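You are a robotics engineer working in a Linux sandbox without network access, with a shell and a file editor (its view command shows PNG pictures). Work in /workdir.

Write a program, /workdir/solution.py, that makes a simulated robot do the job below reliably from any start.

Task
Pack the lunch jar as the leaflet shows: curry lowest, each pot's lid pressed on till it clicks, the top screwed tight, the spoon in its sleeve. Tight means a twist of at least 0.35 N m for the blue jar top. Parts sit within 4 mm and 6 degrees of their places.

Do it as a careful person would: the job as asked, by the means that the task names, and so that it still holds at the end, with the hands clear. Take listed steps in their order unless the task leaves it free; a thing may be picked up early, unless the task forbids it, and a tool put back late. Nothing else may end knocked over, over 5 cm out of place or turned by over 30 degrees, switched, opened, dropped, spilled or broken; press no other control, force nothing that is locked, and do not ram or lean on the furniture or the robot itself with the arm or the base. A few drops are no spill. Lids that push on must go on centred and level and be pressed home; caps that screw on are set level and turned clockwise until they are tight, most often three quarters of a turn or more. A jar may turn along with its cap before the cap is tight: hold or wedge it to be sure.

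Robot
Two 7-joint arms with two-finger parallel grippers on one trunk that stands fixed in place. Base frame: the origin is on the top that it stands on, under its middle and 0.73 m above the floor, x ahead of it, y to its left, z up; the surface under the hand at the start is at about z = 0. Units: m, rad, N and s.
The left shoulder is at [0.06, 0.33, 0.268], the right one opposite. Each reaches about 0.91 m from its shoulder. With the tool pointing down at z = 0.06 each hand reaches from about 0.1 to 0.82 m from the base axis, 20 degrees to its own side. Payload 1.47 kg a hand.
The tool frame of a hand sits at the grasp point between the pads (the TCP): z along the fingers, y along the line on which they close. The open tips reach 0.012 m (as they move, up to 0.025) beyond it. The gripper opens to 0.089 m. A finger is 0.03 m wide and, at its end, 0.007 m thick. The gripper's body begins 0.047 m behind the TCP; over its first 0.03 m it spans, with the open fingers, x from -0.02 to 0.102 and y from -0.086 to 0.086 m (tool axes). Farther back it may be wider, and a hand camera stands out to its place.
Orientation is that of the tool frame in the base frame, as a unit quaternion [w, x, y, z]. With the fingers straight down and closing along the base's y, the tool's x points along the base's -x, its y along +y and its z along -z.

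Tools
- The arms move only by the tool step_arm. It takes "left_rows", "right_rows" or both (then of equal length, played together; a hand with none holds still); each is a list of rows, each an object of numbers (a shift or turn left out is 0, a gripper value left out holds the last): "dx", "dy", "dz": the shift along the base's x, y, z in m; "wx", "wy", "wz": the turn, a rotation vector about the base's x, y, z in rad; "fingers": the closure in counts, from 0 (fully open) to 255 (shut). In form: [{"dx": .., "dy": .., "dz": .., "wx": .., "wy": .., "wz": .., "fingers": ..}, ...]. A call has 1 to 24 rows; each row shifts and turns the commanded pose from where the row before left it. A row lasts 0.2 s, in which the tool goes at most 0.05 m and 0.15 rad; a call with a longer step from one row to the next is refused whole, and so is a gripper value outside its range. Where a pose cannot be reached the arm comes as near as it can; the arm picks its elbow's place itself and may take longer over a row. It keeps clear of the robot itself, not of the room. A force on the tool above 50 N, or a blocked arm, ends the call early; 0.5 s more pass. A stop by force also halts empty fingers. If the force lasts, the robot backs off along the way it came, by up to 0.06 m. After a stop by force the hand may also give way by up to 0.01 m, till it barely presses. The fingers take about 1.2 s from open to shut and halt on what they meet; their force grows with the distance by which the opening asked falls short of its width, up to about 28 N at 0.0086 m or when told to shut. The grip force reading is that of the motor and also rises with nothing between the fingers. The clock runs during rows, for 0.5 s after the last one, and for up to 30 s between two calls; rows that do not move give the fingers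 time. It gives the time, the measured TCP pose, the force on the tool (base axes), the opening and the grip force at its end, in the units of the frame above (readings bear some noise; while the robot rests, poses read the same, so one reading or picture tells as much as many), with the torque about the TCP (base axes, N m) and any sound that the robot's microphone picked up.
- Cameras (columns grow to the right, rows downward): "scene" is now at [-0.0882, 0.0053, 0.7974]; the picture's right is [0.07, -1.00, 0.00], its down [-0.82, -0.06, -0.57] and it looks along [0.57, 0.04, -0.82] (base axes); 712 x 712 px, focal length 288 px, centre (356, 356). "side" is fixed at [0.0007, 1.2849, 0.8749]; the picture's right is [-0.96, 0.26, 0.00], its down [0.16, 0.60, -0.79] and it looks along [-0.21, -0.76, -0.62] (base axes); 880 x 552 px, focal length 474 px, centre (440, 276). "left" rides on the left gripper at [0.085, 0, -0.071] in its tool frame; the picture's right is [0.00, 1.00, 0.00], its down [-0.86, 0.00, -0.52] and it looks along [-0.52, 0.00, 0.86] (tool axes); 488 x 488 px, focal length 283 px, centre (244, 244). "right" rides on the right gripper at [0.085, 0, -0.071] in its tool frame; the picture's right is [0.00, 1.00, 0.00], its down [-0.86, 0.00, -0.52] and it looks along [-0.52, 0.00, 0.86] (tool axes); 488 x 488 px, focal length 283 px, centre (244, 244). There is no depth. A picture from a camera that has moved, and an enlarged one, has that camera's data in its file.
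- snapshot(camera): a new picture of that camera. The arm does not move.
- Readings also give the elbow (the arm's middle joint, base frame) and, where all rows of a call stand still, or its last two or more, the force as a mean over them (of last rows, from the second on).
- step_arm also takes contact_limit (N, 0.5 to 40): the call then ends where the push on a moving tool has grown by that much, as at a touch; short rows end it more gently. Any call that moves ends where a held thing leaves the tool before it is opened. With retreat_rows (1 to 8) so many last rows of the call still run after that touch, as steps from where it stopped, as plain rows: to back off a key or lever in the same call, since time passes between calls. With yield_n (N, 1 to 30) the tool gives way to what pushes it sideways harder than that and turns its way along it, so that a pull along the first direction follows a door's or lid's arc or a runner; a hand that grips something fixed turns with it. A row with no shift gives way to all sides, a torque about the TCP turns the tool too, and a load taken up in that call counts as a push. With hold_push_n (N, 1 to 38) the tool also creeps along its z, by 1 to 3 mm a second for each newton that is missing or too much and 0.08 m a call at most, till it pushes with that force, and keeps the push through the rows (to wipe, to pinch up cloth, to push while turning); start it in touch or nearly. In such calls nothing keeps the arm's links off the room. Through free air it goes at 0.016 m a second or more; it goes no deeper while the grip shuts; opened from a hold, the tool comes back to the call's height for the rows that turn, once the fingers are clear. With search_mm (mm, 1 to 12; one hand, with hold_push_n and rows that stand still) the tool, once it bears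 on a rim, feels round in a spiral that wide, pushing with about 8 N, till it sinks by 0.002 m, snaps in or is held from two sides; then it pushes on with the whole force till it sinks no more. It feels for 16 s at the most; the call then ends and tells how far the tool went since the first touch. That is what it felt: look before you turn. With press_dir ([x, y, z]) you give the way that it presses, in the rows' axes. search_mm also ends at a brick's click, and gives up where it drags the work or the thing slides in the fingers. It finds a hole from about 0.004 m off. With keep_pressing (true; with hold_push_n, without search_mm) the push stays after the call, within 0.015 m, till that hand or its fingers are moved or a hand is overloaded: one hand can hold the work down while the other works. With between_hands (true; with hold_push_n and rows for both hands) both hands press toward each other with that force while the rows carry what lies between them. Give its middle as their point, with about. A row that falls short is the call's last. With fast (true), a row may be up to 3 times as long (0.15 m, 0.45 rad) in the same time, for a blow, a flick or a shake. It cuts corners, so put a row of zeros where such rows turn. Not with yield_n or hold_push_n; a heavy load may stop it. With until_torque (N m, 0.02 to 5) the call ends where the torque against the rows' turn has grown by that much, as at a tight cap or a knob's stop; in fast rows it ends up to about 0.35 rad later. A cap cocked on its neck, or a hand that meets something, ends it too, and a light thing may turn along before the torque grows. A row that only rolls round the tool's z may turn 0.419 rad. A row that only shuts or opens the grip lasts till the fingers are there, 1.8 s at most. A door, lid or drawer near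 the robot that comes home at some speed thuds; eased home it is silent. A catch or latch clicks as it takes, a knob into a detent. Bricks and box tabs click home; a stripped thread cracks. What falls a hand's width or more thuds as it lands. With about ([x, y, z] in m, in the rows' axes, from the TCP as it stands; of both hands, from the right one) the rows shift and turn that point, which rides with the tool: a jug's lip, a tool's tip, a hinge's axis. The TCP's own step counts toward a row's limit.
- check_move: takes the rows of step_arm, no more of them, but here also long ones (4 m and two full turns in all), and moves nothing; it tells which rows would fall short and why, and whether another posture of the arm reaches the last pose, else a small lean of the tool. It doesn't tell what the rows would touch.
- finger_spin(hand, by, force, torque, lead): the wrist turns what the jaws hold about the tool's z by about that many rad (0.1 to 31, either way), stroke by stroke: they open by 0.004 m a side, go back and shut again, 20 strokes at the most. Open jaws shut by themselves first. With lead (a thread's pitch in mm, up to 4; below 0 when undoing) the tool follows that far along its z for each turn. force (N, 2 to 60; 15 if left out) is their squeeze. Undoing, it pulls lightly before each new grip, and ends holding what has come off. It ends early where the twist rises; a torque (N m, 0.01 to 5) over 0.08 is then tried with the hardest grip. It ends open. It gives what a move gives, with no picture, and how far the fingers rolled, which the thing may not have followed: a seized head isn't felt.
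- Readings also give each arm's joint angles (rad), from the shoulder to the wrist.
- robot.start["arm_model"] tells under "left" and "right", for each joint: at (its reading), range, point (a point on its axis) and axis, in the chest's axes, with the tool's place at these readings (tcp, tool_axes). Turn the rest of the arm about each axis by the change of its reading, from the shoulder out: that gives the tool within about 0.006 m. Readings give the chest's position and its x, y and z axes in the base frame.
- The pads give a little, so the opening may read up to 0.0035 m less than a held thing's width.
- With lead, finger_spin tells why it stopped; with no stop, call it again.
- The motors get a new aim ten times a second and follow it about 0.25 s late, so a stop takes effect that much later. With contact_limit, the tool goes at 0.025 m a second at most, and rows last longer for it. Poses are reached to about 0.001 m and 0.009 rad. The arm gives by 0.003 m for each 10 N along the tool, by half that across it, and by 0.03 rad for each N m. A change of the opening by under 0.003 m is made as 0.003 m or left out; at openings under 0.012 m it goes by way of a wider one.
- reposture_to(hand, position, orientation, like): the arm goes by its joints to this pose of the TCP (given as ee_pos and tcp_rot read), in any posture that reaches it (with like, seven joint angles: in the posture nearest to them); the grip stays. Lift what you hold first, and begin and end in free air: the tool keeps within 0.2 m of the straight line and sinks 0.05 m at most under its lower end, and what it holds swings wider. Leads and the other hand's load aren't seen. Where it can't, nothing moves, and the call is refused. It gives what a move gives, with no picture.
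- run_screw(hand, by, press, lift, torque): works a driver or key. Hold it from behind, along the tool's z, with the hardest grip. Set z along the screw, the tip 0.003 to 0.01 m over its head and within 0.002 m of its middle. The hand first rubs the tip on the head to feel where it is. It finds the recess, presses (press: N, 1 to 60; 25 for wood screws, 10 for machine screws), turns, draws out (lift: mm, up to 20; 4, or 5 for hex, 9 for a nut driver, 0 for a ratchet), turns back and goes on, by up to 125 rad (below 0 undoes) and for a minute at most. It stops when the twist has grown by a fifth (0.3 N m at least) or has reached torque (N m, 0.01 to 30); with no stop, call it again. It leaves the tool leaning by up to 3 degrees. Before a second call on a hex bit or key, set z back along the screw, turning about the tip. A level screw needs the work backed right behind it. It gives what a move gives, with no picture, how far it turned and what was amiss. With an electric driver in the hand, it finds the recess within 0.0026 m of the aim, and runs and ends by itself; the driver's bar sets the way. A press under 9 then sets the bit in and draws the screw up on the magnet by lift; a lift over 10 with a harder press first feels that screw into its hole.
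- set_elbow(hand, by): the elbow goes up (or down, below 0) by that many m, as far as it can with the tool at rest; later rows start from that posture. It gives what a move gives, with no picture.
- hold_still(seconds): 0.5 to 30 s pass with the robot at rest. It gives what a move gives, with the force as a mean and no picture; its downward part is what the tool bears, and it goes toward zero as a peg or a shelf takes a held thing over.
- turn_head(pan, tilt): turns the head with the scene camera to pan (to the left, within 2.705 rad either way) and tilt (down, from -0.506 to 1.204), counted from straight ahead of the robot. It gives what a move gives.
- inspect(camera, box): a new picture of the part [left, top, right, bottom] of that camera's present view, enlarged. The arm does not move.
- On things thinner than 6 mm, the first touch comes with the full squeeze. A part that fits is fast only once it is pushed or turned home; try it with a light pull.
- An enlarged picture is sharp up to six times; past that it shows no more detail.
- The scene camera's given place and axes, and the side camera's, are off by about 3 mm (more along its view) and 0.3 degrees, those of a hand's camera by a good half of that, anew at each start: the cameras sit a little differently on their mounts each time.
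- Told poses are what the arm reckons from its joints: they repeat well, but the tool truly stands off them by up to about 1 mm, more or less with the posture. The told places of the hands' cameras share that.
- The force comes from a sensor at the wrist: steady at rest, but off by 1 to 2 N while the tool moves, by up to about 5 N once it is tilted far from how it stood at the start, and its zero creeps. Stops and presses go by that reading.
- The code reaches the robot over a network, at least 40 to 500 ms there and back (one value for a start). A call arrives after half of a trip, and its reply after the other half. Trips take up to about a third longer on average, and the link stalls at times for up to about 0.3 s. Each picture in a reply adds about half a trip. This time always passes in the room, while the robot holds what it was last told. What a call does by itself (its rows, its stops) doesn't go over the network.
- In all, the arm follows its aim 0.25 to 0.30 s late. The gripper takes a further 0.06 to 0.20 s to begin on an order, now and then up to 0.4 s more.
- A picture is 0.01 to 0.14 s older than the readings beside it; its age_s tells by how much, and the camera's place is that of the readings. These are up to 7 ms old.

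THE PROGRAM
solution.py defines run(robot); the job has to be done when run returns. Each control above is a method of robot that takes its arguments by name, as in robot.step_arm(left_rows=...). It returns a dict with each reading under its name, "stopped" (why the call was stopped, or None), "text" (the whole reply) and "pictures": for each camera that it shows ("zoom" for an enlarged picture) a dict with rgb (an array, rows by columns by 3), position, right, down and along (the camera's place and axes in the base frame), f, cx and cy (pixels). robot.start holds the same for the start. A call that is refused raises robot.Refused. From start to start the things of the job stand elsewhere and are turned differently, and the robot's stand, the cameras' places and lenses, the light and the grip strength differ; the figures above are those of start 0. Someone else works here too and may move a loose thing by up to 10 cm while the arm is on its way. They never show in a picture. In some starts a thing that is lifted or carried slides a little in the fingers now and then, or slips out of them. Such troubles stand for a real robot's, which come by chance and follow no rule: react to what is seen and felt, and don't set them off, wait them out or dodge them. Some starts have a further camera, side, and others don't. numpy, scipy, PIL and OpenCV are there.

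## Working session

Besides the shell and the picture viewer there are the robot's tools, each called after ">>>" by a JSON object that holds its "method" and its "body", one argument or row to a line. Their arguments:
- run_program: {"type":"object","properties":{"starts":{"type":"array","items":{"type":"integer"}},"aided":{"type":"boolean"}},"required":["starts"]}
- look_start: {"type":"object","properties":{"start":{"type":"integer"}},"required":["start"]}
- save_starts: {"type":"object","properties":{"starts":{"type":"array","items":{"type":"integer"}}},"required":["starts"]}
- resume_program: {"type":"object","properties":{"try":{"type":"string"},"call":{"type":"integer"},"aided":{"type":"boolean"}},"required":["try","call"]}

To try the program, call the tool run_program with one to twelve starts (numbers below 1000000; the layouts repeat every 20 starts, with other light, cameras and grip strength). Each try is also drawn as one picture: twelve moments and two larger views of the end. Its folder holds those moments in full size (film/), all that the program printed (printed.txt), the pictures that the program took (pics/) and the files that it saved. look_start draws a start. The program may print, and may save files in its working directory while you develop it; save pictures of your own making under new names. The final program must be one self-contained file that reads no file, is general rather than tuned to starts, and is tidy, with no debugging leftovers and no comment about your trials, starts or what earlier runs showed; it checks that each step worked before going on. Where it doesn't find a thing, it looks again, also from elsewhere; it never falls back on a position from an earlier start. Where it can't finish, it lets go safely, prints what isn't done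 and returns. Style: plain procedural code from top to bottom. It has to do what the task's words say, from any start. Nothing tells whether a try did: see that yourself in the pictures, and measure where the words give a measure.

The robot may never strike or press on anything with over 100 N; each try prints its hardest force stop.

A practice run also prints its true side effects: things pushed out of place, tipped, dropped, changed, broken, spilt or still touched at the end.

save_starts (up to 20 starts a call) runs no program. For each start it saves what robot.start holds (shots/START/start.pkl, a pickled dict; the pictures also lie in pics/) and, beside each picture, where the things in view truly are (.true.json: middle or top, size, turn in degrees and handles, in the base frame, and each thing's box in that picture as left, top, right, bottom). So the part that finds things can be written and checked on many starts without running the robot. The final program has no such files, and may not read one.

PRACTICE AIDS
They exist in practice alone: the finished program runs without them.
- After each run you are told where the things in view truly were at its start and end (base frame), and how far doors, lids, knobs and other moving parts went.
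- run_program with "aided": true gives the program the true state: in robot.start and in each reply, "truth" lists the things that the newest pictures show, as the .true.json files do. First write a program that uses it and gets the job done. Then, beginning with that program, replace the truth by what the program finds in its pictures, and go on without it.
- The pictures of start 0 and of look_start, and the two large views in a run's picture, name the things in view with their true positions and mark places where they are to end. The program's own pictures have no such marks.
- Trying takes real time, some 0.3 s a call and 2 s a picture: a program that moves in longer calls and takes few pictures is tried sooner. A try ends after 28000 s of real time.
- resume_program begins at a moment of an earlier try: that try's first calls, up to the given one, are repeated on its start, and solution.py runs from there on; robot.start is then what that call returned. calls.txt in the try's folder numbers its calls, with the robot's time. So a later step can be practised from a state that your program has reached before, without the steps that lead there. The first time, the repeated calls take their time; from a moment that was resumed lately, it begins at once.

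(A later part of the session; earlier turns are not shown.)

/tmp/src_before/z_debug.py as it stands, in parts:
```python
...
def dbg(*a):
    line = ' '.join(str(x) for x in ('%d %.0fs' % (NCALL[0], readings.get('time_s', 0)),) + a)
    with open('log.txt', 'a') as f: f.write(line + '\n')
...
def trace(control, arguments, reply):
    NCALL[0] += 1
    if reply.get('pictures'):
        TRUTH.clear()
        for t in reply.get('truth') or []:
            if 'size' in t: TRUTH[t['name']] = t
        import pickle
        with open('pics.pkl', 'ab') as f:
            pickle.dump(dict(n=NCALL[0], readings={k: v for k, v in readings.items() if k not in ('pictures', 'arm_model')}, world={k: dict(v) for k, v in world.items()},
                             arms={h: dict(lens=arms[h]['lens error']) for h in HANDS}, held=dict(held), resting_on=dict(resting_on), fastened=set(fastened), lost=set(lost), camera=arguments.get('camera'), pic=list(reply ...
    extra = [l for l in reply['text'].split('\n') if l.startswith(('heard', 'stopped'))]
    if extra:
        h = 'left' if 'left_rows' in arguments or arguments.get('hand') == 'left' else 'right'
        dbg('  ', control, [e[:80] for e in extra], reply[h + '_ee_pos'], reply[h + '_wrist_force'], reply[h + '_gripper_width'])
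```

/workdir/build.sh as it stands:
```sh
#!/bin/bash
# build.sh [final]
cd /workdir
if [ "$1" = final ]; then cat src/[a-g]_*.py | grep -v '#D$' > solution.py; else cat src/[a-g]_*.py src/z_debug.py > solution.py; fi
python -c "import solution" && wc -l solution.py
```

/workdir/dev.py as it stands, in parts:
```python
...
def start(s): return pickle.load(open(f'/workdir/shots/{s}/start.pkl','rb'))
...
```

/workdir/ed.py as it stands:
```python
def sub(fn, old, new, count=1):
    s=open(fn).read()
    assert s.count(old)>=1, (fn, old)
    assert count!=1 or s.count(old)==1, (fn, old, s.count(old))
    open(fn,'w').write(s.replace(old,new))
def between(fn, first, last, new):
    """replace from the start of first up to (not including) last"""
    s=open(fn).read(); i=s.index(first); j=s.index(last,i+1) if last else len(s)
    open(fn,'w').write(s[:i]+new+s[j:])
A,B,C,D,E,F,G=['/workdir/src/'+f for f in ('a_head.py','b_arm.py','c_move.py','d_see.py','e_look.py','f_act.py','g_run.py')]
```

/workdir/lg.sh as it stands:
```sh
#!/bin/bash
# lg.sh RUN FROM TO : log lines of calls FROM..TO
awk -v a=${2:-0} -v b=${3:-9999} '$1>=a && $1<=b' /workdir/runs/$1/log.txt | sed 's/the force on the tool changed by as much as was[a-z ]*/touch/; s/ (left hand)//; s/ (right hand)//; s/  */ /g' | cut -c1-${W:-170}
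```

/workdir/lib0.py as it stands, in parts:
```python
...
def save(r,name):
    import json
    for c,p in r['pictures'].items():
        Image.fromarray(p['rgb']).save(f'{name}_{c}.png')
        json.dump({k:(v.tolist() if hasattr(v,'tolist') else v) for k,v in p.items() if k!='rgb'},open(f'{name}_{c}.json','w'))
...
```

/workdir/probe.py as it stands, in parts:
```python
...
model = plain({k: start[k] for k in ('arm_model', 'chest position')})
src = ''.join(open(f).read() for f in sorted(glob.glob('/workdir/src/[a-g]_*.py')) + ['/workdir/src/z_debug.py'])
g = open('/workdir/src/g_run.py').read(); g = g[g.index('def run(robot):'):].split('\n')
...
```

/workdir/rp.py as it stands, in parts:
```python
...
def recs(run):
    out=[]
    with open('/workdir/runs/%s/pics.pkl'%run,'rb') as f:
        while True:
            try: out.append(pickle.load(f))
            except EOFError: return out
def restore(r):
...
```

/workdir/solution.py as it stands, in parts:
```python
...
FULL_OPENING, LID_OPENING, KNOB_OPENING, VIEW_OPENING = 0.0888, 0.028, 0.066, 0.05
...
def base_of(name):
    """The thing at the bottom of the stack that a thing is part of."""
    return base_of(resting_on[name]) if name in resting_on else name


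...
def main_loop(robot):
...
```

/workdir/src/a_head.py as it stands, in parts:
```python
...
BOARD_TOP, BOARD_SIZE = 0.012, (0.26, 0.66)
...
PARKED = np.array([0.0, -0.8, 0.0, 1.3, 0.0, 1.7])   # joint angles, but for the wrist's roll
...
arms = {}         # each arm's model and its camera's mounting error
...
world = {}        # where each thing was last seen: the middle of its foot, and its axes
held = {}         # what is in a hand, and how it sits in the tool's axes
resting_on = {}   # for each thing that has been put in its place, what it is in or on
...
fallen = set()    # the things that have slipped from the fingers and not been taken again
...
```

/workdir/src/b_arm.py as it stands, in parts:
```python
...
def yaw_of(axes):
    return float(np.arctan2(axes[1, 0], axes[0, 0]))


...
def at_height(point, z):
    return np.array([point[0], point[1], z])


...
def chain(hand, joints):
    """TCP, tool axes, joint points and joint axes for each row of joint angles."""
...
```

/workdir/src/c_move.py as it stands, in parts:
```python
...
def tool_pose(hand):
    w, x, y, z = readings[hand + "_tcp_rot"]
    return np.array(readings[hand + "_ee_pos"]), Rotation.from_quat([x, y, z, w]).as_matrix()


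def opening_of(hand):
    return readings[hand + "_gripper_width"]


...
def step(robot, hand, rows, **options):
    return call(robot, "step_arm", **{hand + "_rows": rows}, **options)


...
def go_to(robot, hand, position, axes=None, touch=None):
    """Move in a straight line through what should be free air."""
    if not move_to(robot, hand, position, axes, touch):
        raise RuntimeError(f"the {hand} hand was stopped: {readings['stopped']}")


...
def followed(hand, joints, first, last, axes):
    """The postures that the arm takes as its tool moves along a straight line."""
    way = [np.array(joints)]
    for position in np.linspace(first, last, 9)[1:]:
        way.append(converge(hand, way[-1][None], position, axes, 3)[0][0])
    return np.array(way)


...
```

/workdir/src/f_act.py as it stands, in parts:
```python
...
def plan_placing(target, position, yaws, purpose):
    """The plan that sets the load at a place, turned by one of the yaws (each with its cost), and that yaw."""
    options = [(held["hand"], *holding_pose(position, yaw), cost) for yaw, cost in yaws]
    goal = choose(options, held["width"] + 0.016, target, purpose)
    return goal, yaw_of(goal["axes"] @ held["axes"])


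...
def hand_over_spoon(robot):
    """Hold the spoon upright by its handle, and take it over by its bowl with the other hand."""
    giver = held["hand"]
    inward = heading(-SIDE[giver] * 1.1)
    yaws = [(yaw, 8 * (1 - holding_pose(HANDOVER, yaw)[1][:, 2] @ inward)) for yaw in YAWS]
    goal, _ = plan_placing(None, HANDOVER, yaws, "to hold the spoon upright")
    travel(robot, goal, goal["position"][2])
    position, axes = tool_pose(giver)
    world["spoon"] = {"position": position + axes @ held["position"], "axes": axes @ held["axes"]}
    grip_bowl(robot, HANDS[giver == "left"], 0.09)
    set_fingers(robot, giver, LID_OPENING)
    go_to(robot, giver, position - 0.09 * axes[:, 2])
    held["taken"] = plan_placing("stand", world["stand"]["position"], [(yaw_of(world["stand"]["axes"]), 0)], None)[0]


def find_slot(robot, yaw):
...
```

```bash
cd /workdir && W=190 ./lg.sh 042_start162 0 670 | grep -v found
```

```text
382 639s plan None left 0.3 [ 0.83 -0.3 0. 2.39 -0. 1.06 -0.77] tilt 0
385 643s measure top [0.3151 0.052 0.1062] yaw 0.0 tilt 0.0 score 0.89 moved [ 2.1 -0.9 1.4] | err [0.1 0. 1.7] true yaw -141 tilt 0
385 643s sleeve [0.3151 0.0526 0.012 ] yaw -92.6 tilt 0.0 score 0.56 | err [-0.2 0.6 -0. ] true yaw -93 tilt 0
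385 643s plan None left 0.0 [ 0.83 -0.3 0. 2.38 -0. 1.06 -0.79] tilt 0
388 645s sheathed [ 0.3138 -0.0056 0.024 ] yaw -92.6 tilt 0.2 score 0.17 | err [ 42.6 324.5 -644. ] true yaw -128 tilt 54
388 645s plan to see the stand right 0.4 [ 0.31 -0.18 0. 2.54 0. 0.78 1.58] tilt 0
393 653s spoon [ 0.4124 -0.2157 0.012 ] yaw -89.7 tilt 4.5 score 0.18 | err [ 5.8 0.8 -29.1] true yaw -163 tilt 10
396 655s plan None right 0.3 [ 0.99 -0.08 0. 1.84 -0. 1.38 0.99] tilt 0
399 663s plan None left 0.3 [ 0.31 -0.74 0. 2.37 -0. 1.51 0.31] tilt 0
402 671s plan None right 0.3 [ 0.34 -0.6 0.2 2.27 0.11 1.46 0.5 ] tilt 0
405 680s plan to look for the spoon right 0.1 [ 0.23 -0.55 0. 2.57 0. 1.12 0.23] tilt 0
410 692s lying 1.02 [ 0.4204 -0.234 0.0127] yaw 24.0 tilt 88.3 score 1.09 slope 1.7 | err [-0.1 0.9 -1.4] true yaw 24 tilt 89
410 692s plan to pick up the spoon right 1.8 [ 0.23 -0.08 0. 2.81 0. 0.41 -0.19] tilt 0
414 703s step_arm ['stopped in row 12: touch'] [0.3649, -0.2586, 0.0374] [0.0, -0.3, -0.2] 0.028
414 703s down [-0.0007 -0.0002 0.0027] [0.0, -0.3, -0.2]
416 706s plan to hold the spoon upright right 0.5 [ 0.36 -0.52 0.2 2.85 2.48 0.94 0.54] tilt 90
419 714s plan to take the spoon left 0.2 [ 0.77 -0.01 0. 1.68 -0. 1.47 0.24] tilt 0
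424 730s step_arm ['stopped in row 4: the arm was blocked (forearm on something outside'] [0.3757, -0.0531, 0.3092] [0.1, -0.4, -0.4] 0.0275
424 730s TROUBLE the right hand was stopped: stopped in row 4: the arm was blocked (forearm on something outside); the commanded pose is now the measured one
428 735s plan to place the spoon left 0.3 [ 0.93 -0.09 0. 2.32 -0. 0.91 0.89] tilt 0
430 737s measure top [0.3158 0.052 0.106 ] yaw 0.0 tilt 0.0 score 0.94 moved [ 3.5 -0.5 -0.2] | err [0.8 0. 1.5] true yaw -141 tilt 0
432 745s step_arm ['stopped in row 17: touch'] [0.3143, -0.008, 0.1943] [0.9, -0.7, 0.4] 0.0067
432 745s touched -0.0006
433 767s step_arm ['stopped in row 4: it sank and bears again, or is held from two sides'] [0.3116, -0.012, 0.158] [1.1, -1.4, 1.2] 0.0067
433 767s felt : [-0.0029, -0.0041, -0.0075]
436 770s sheathed0 | err [ 1.3 -1.8 26.7] true yaw -93 tilt 1
437 771s pinch 0.0045 [0.9, -0.1, 0.5] [ 0.3114 -0.0116 0.1683]
439 773s plan None left 0.2 [ 0.83 -0.29 0. 2.38 -0. 1.06 -0.79] tilt 0
443 778s sheathed [ 0.3103 -0.0101 0.024 ] yaw -92.6 tilt 0.4 score 0.71 | err [ 0.2 -0.7 -0. ] true yaw -93 tilt 1
```

View /workdir/runs/042_start162/film.png

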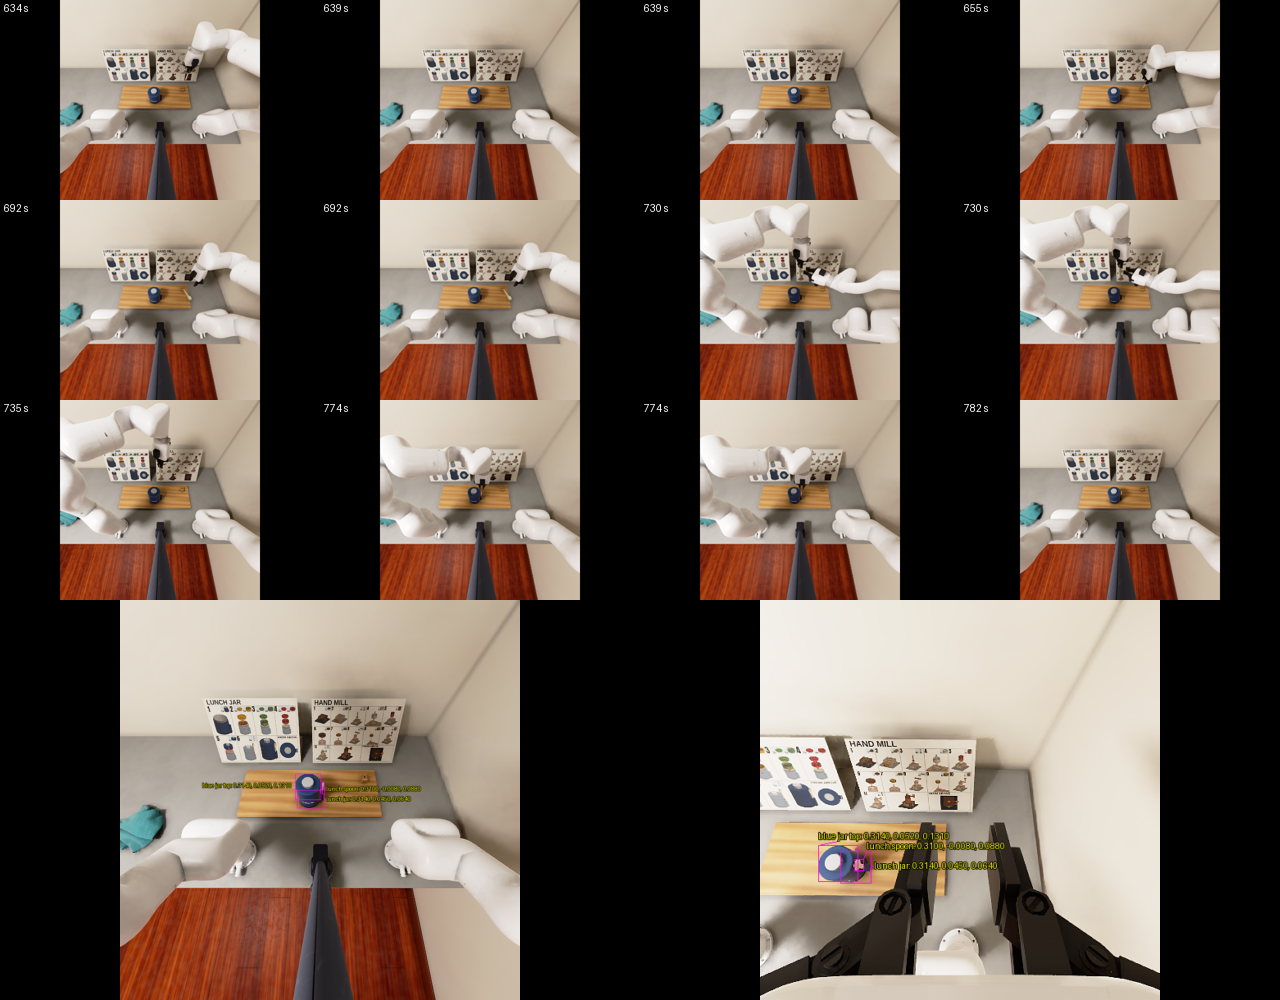

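```bash
cd /workdir && cat > t34.py <<'EOF'
import rp,re,sys
from rp import *
r=recs('040_start162')[-1]; restore(r)
q=np.array([[0.36,-0.52,0.2,2.85,2.48,0.94,0.54]])
tcp,tool,pts,_=chain('right',q); print(tcp,tool[0][:,2]); print(pts[0])
way=followed('right',q[0],tcp[0],tcp[0]-0.09*tool[0][:,2],tool[0]); print(way[[4,6,8]])
print(chain('right',way[[6]])[2][0])
j=np.append(PARKED,0)[None]; print(chain('right',j)[0],chain('right',j)[2][0]); print(arms['right']['range'])
EOF
python t34.py; grep -n "" runs/042_start162/calls.txt | sed -n '36,50p'
```

```text
[[ 0.3852 -0.0231  0.3014]] [ 0.4923  0.8704 -0.0007]
[[ 0.0601 -0.3301  0.2681]
 [ 0.0601 -0.3301  0.2681]
 [-0.0761 -0.3814  0.5224]
 [-0.038  -0.3559  0.548 ]
 [ 0.2295 -0.2185  0.3667]
 [ 0.2295 -0.2185  0.3667]
 [ 0.3115 -0.1535  0.3015]]
[[ 0.3495 -0.714   0.1223  2.9821  2.3454  0.9332  0.6397]
 [ 0.3389 -0.8265  0.075   3.0468  2.2547  0.921   0.704 ]
 [ 0.3214 -0.9544  0.0204  3.1118  2.1408  0.9038  0.7854]]
[[ 0.0601 -0.3301  0.2681]
 [ 0.0601 -0.3301  0.2681]
 [-0.1431 -0.4018  0.4666]
 [-0.111  -0.3863  0.5051]
 [ 0.1874 -0.2723  0.3595]
 [ 0.1874 -0.2723  0.3595]
 [ 0.2782 -0.2123  0.3016]]
[[ 0.227  -0.3301  0.7639]] [[ 0.0601 -0.3301  0.2681]
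 [ 0.0601 -0.3301  0.2681]
 [-0.1501 -0.3302  0.4723]
 [-0.1135 -0.3301  0.5099]
 [-0.0173 -0.3301  0.8476]
 [-0.0173 -0.3301  0.8476]
 [ 0.1059 -0.3301  0.852 ]]
[[-3.0543  3.0543]
 [-2.0246  2.0595]
 [-3.0543  3.0543]
 [-0.0524  3.1591]
 [-3.0543  3.0543]
 [-1.6581  3.1067]
 [-3.0543  3.0543]]
36:36 61.9 s hold_still
37:37 62.0 s snapshot
38:38 64.9 s step_arm
39:39 67.6 s reposture_to
40:40 67.6 s snapshot
41:41 69.9 s step_arm
42:42 73.6 s step_arm
43:43 73.6 s snapshot
44:44 77.5 s step_arm
45:45 82.4 s step_arm
46:46 83.3 s step_arm
47:47 84.5 s step_arm
48:48 85.5 s step_arm
49:49 87.8 s step_arm
50:50 89.9 s reposture_to
```

```bash
cd /workdir && ls runs/042_start162/film; python - <<'EOF'
from PIL import Image
import glob
f=sorted(glob.glob('/workdir/runs/042_start162/film/*'))
a=[Image.open(x).convert('RGB') for x in (f[6],f[7])]
W=Image.new('RGB',(sum(i.width for i in a),a[0].height))
W.paste(a[0],(0,0)); W.paste(a[1],(a[0].width,0)); W.save('/workdir/tmp1.png')
EOF
```

```text
00_634s.png
01_639s.png
02_639s.png
03_655s.png
04_692s.png
05_692s.png
06_730s.png
07_730s.png
08_735s.png
09_774s.png
10_774s.png
11_782s.png
```

View /workdir/tmp1.png

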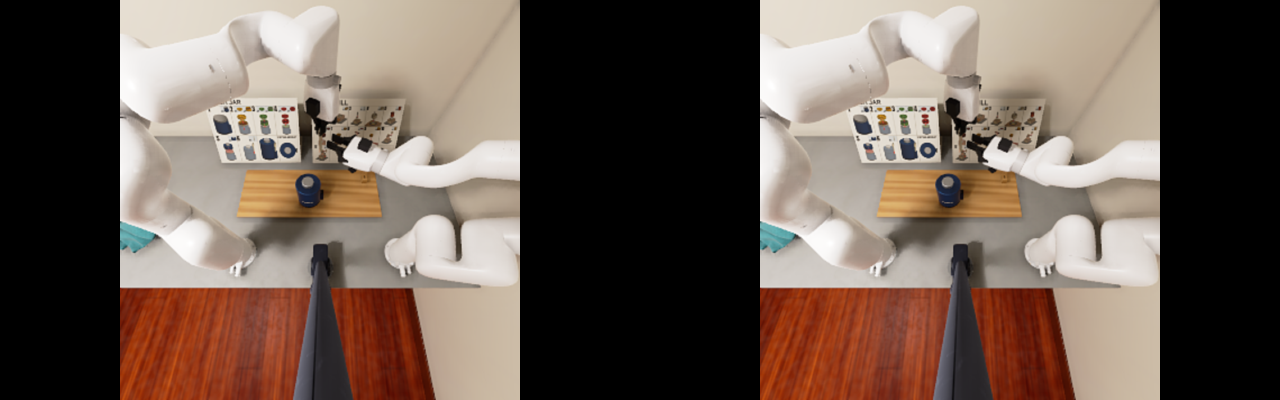

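```bash
cd /workdir && cat > /tmp/e8.py <<'EOF'
from ed import *
sub('/workdir/src/z_debug.py', '''    extra = [l''', '''    if reply['right_elbow'][1] < -0.47 and control in ('step_arm', 'reposture_to'): dbg('ELBOW', control, reply['right_elbow'], np.round(reply['right_joint angles'], 2))
    if control == 'reposture_to':
        off = np.abs(np.array(reply[arguments['hand'] + '_joint angles']) - arguments['like']).max()
        if off > 0.15: dbg('UNLIKE', arguments['hand'], np.round(arguments['like'], 2), np.round(reply[arguments['hand'] + '_joint angles'], 2))
    extra = [l''')
sub(F, '''    go_to(robot, giver, position - 0.09 * axes[:, 2])
    held["taken"] = plan_placing("stand", world["stand"]["position"], [(yaw_of(world["stand"]["axes"]), 0)], None)[0]
''', '''    held["taken"] = plan_placing("stand", world["stand"]["position"], [(yaw_of(world["stand"]["axes"]), 0)], None)[0]
    go_to(robot, held["hand"], tool_pose(held["hand"])[0] + 0.07 * inward)
''')
EOF
python /tmp/e8.py; cat > pb3.py <<'EOF'
def probe(robot):
    resting_on.pop("spoon", None)
    if opening_of("right") > .003:
        here = tool_pose("right")[0]; held.clear()
        step(robot, "right", [{"fingers": 200}, {}, {}, {"dz": .02}])
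    held.clear(); fallen.add("spoon")
    world["spoon"] = {"position": at_height(tool_pose("right")[0], BOARD_TOP), "axes": np.eye(3)}
    main_loop(robot)
EOF
python probe.py 040_start162 378 pb3.py && python -c "import solution"
```

```text
state from picture 370
```

>>> {"method": "resume_program", "body": {
  "try": "040_start162",
  "call": 380,
  "aided": true
}}

```text
start 162: the program crashed; ended at 642 s after 4 calls; force stops 0; side effects: none; picture: runs/043_start162/film.png
truly, at the start (base frame, m): lunch jar middle [0.315, 0.043, 0.064], turned -90.0 degrees; yellow curry pot middle [0.285, 0.175, 0.032], turned -90.0 degrees; green rice pot middle [0.442, 0.078, 0.03], turned -24.0 degrees; red relish pot middle [0.285, -0.095, 0.025], turned -90.0 degrees; lunch spoon middle [0.415, -0.214, 0.076], turned -90.0 degrees; yellow pot lid middle [0.23, 0.286, 0.019], turned -170.0 degrees; green pot lid middle [0.457, 0.282, 0.019], turned 90.0 degrees; red pot lid middle [0.207, -0.223, 0.016], turned -79.0 degrees; blue jar top middle [0.439, -0.121, 0.039], turned -171.0 degrees; lunch jar leaflet middle [0.629, 0.314, 0.133], turned -90.0 degrees; beech board middle [0.35, 0.05, 0.021], turned -90.0 degrees; hand mill leaflet middle [0.627, -0.17, 0.133], turned -90.0 degrees
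truly, at the end (base frame, m): lunch jar middle [0.315, 0.045, 0.064], turned -93.0 degrees; lunch spoon middle [0.353, -0.21, 0.015], turned 106.0 degrees; blue jar top middle [0.315, 0.052, 0.131], turned -141.0 degrees
Traceback (most recent call last):
  File "solution.py", line 1551, in run
    probe(robot)
    ~~~~~^^^^^^^
  File "solution.py", line 1559, in probe
    main_loop(robot)
    ~~~~~~~~~^^^^^^^
  File "solution.py", line 1529, in main_loop
    survey(robot)
    ~~~~~~^^^^^^^
  File "solution.py", line 865, in survey
    view = look_over_table(robot)
  File "solution.py", line 801, in look_over_table
    whole = prepare(call(robot, "snapshot", camera="scene")["pictures"]["scene"])
                    ~~~~^^^^^^^^^^^^^^^^^^^^^^^^^^^^^^^^^^^
  File "solution.py", line 363, in call
    trace(control, arguments, reply)  #D
    ~~~~~^^^^^^^^^^^^^^^^^^^^^^^^^^^
  File "solution.py", line 1513, in trace
    if reply['right_elbow'][1] < -0.47 and control in ('step_arm', 'reposture_to'): dbg('ELBOW', control, reply['right_elbow'], np.round(reply['right_joint angles'], 2))
       ~~~~~^^^^^^^^^^^^^^^
KeyError: 'right_elbow'
```

```bash
cd /workdir && sed -i "s/if reply\['right_elbow'\]\[1\] < -0.47 and control in ('step_arm', 'reposture_to'):/if control in ('step_arm', 'reposture_to') and reply['right_elbow'][1] < -0.47:/" src/z_debug.py && python probe.py 040_start162 378 pb3.py && python -c "import solution"
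```

```text
state from picture 370
```

>>> {"method": "resume_program", "body": {
  "try": "040_start162",
  "call": 380,
  "aided": true
}}

```text
start 162: the program ran to its end; ended at 739 s after 57 calls; force stops 0; side effects: none; picture: runs/044_start162/film.png
truly, at the start (base frame, m): lunch jar middle [0.315, 0.043, 0.064], turned -90.0 degrees; yellow curry pot middle [0.285, 0.175, 0.032], turned -90.0 degrees; green rice pot middle [0.442, 0.078, 0.03], turned -24.0 degrees; red relish pot middle [0.285, -0.095, 0.025], turned -90.0 degrees; lunch spoon middle [0.415, -0.214, 0.076], turned -90.0 degrees; yellow pot lid middle [0.23, 0.286, 0.019], turned -170.0 degrees; green pot lid middle [0.457, 0.282, 0.019], turned 90.0 degrees; red pot lid middle [0.207, -0.223, 0.016], turned -79.0 degrees; blue jar top middle [0.439, -0.121, 0.039], turned -171.0 degrees; lunch jar leaflet middle [0.629, 0.314, 0.133], turned -90.0 degrees; beech board middle [0.35, 0.05, 0.021], turned -90.0 degrees; hand mill leaflet middle [0.627, -0.17, 0.133], turned -90.0 degrees
truly, at the end (base frame, m): lunch jar middle [0.315, 0.045, 0.064], turned -93.0 degrees; lunch spoon middle [0.313, -0.007, 0.088], turned -93.0 degrees; blue jar top middle [0.315, 0.052, 0.131], turned -141.0 degrees
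```

```bash
cd /workdir && W=190 ./lg.sh 044_start162 0 670 | grep -v "found\|plan None"
```

```text
386 646s measure top [0.3151 0.0521 0.1059] yaw 0.0 tilt 0.0 score 0.88 moved [ 2.1 -0.8 1.1] | err [0.1 0.1 1.4] true yaw -141 tilt 0
386 646s sleeve [0.3151 0.0525 0.012 ] yaw -92.6 tilt 0.0 score 0.53 | err [-0.3 0.5 -0. ] true yaw -93 tilt 0
389 648s sheathed [ 0.3142 -0.0063 0.024 ] yaw -92.6 tilt 0.6 score 0.19 | err [-39.1 205.3 73. ] true yaw 106 tilt 89
389 648s plan to see the stand right 0.4 [ 0.31 -0.18 0. 2.54 0. 0.78 1.58] tilt 0
394 656s spoon [ 0.4124 -0.2157 0.012 ] yaw -89.8 tilt 3.2 score 0.09 | err [55.8 -4.7 60.9] true yaw 106 tilt 89
397 658s plan to look for the spoon right 0.1 [ 0.4 -0.53 0. 2.55 0. 1.12 1.45] tilt 0
403 672s lying 1.18 [ 0.3361 -0.1479 0.0133] yaw 105.0 tilt 88.1 score 1.27 slope 1.9 | err [ 0.4 0.5 -0.5] true yaw 106 tilt 89
403 672s plan to pick up the spoon right 1.1 [ 0.54 -0.04 0. 2.76 0. 0.42 -1.3 ] tilt 0
407 685s step_arm ['stopped in row 13: touch'] [0.3407, -0.1621, 0.0373] [0.0, -0.3, -0.2] 0.028
407 685s down [0.0005 0.0002 0.002 ] [0.0, -0.3, -0.2]
409 687s plan to hold the spoon upright right 0.6 [ 0.72 -0.36 -0.2 2.87 2.51 1. 0.28] tilt 90
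412 698s plan to take the spoon left 0.3 [ 0.77 -0. 0. 1.67 -0. 1.48 0.25] tilt 0
417 708s plan to place the spoon left 0.3 [ 0.93 -0.09 0. 2.32 -0. 0.91 0.89] tilt 0
421 715s measure top [0.3154 0.0519 0.1059] yaw 0.0 tilt 0.0 score 0.93 moved [ 0.4 -0.3 0. ] | err [ 0.4 -0.1 1.4] true yaw -141 tilt 0
426 727s sheathed0 | err [ 0.6 -0. 26.7] true yaw -96 tilt 1
427 728s pinch 0.004 [1.0, -0.2, 0.8] [ 0.3127 -0.008 0.1688]
433 736s sheathed [ 0.3121 -0.0124 0.024 ] yaw -92.5 tilt 4.0 score 0.88 | err [-0.4 -0. -0.2] true yaw -93 tilt 2
```

```bash
cd /workdir && cat > tail_slip.py <<'EOF'


import random
_call = call
SLIP = {}
def call(robot, control, **arguments):
    """test only: open the fingers on a carried thing at a chosen moment"""
    reply = _call(robot, control, **arguments)
    if not SLIP:
        random.seed(int(1e4 * sum(robot.start["left_joint angles"]) + 1e7 * robot.start["pictures"]["scene"]["rgb"].mean()))
        SLIP.update(round=ROUND_DROPS, spoon=1)
    if held:
        kind = "spoon" if held["name"] == "spoon" else "round"
        if "due" not in held:
            held["due"] = random.choice([2, 3, 3, 3, 4, 5]) if kind == "spoon" else random.randint(4, 9) if random.random() < 0.3 else 999
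        held["due"] -= 1
        if held["due"] <= 0 and SLIP[kind]:
            SLIP[kind] -= 1
            hand = held["hand"]
            dbg("LET FALL", held["name"], base_of(held["name"]), tool_pose(hand)[0])
            side = {"dx": random.uniform(-.002, .002), "dy": random.uniform(-.002, .002)} if kind == "spoon" else {}
            robot.step_arm(**{hand + "_rows": [{"fingers": round(255 * (1 - (held["width"] + 0.006) / FULL_OPENING)), **side}, side, side, {"dz": 0.02}, {"dz": 0.01}]})
            _call(robot, "step_arm", **{hand + "_rows": [{"fingers": 255}]})
            held["due"] = 999
    return reply
ROUND_DROPS = 2
EOF
./build.sh && cat tail_slip.py >> solution.py && python -c "import solution"
```

```text
1520 solution.py
```

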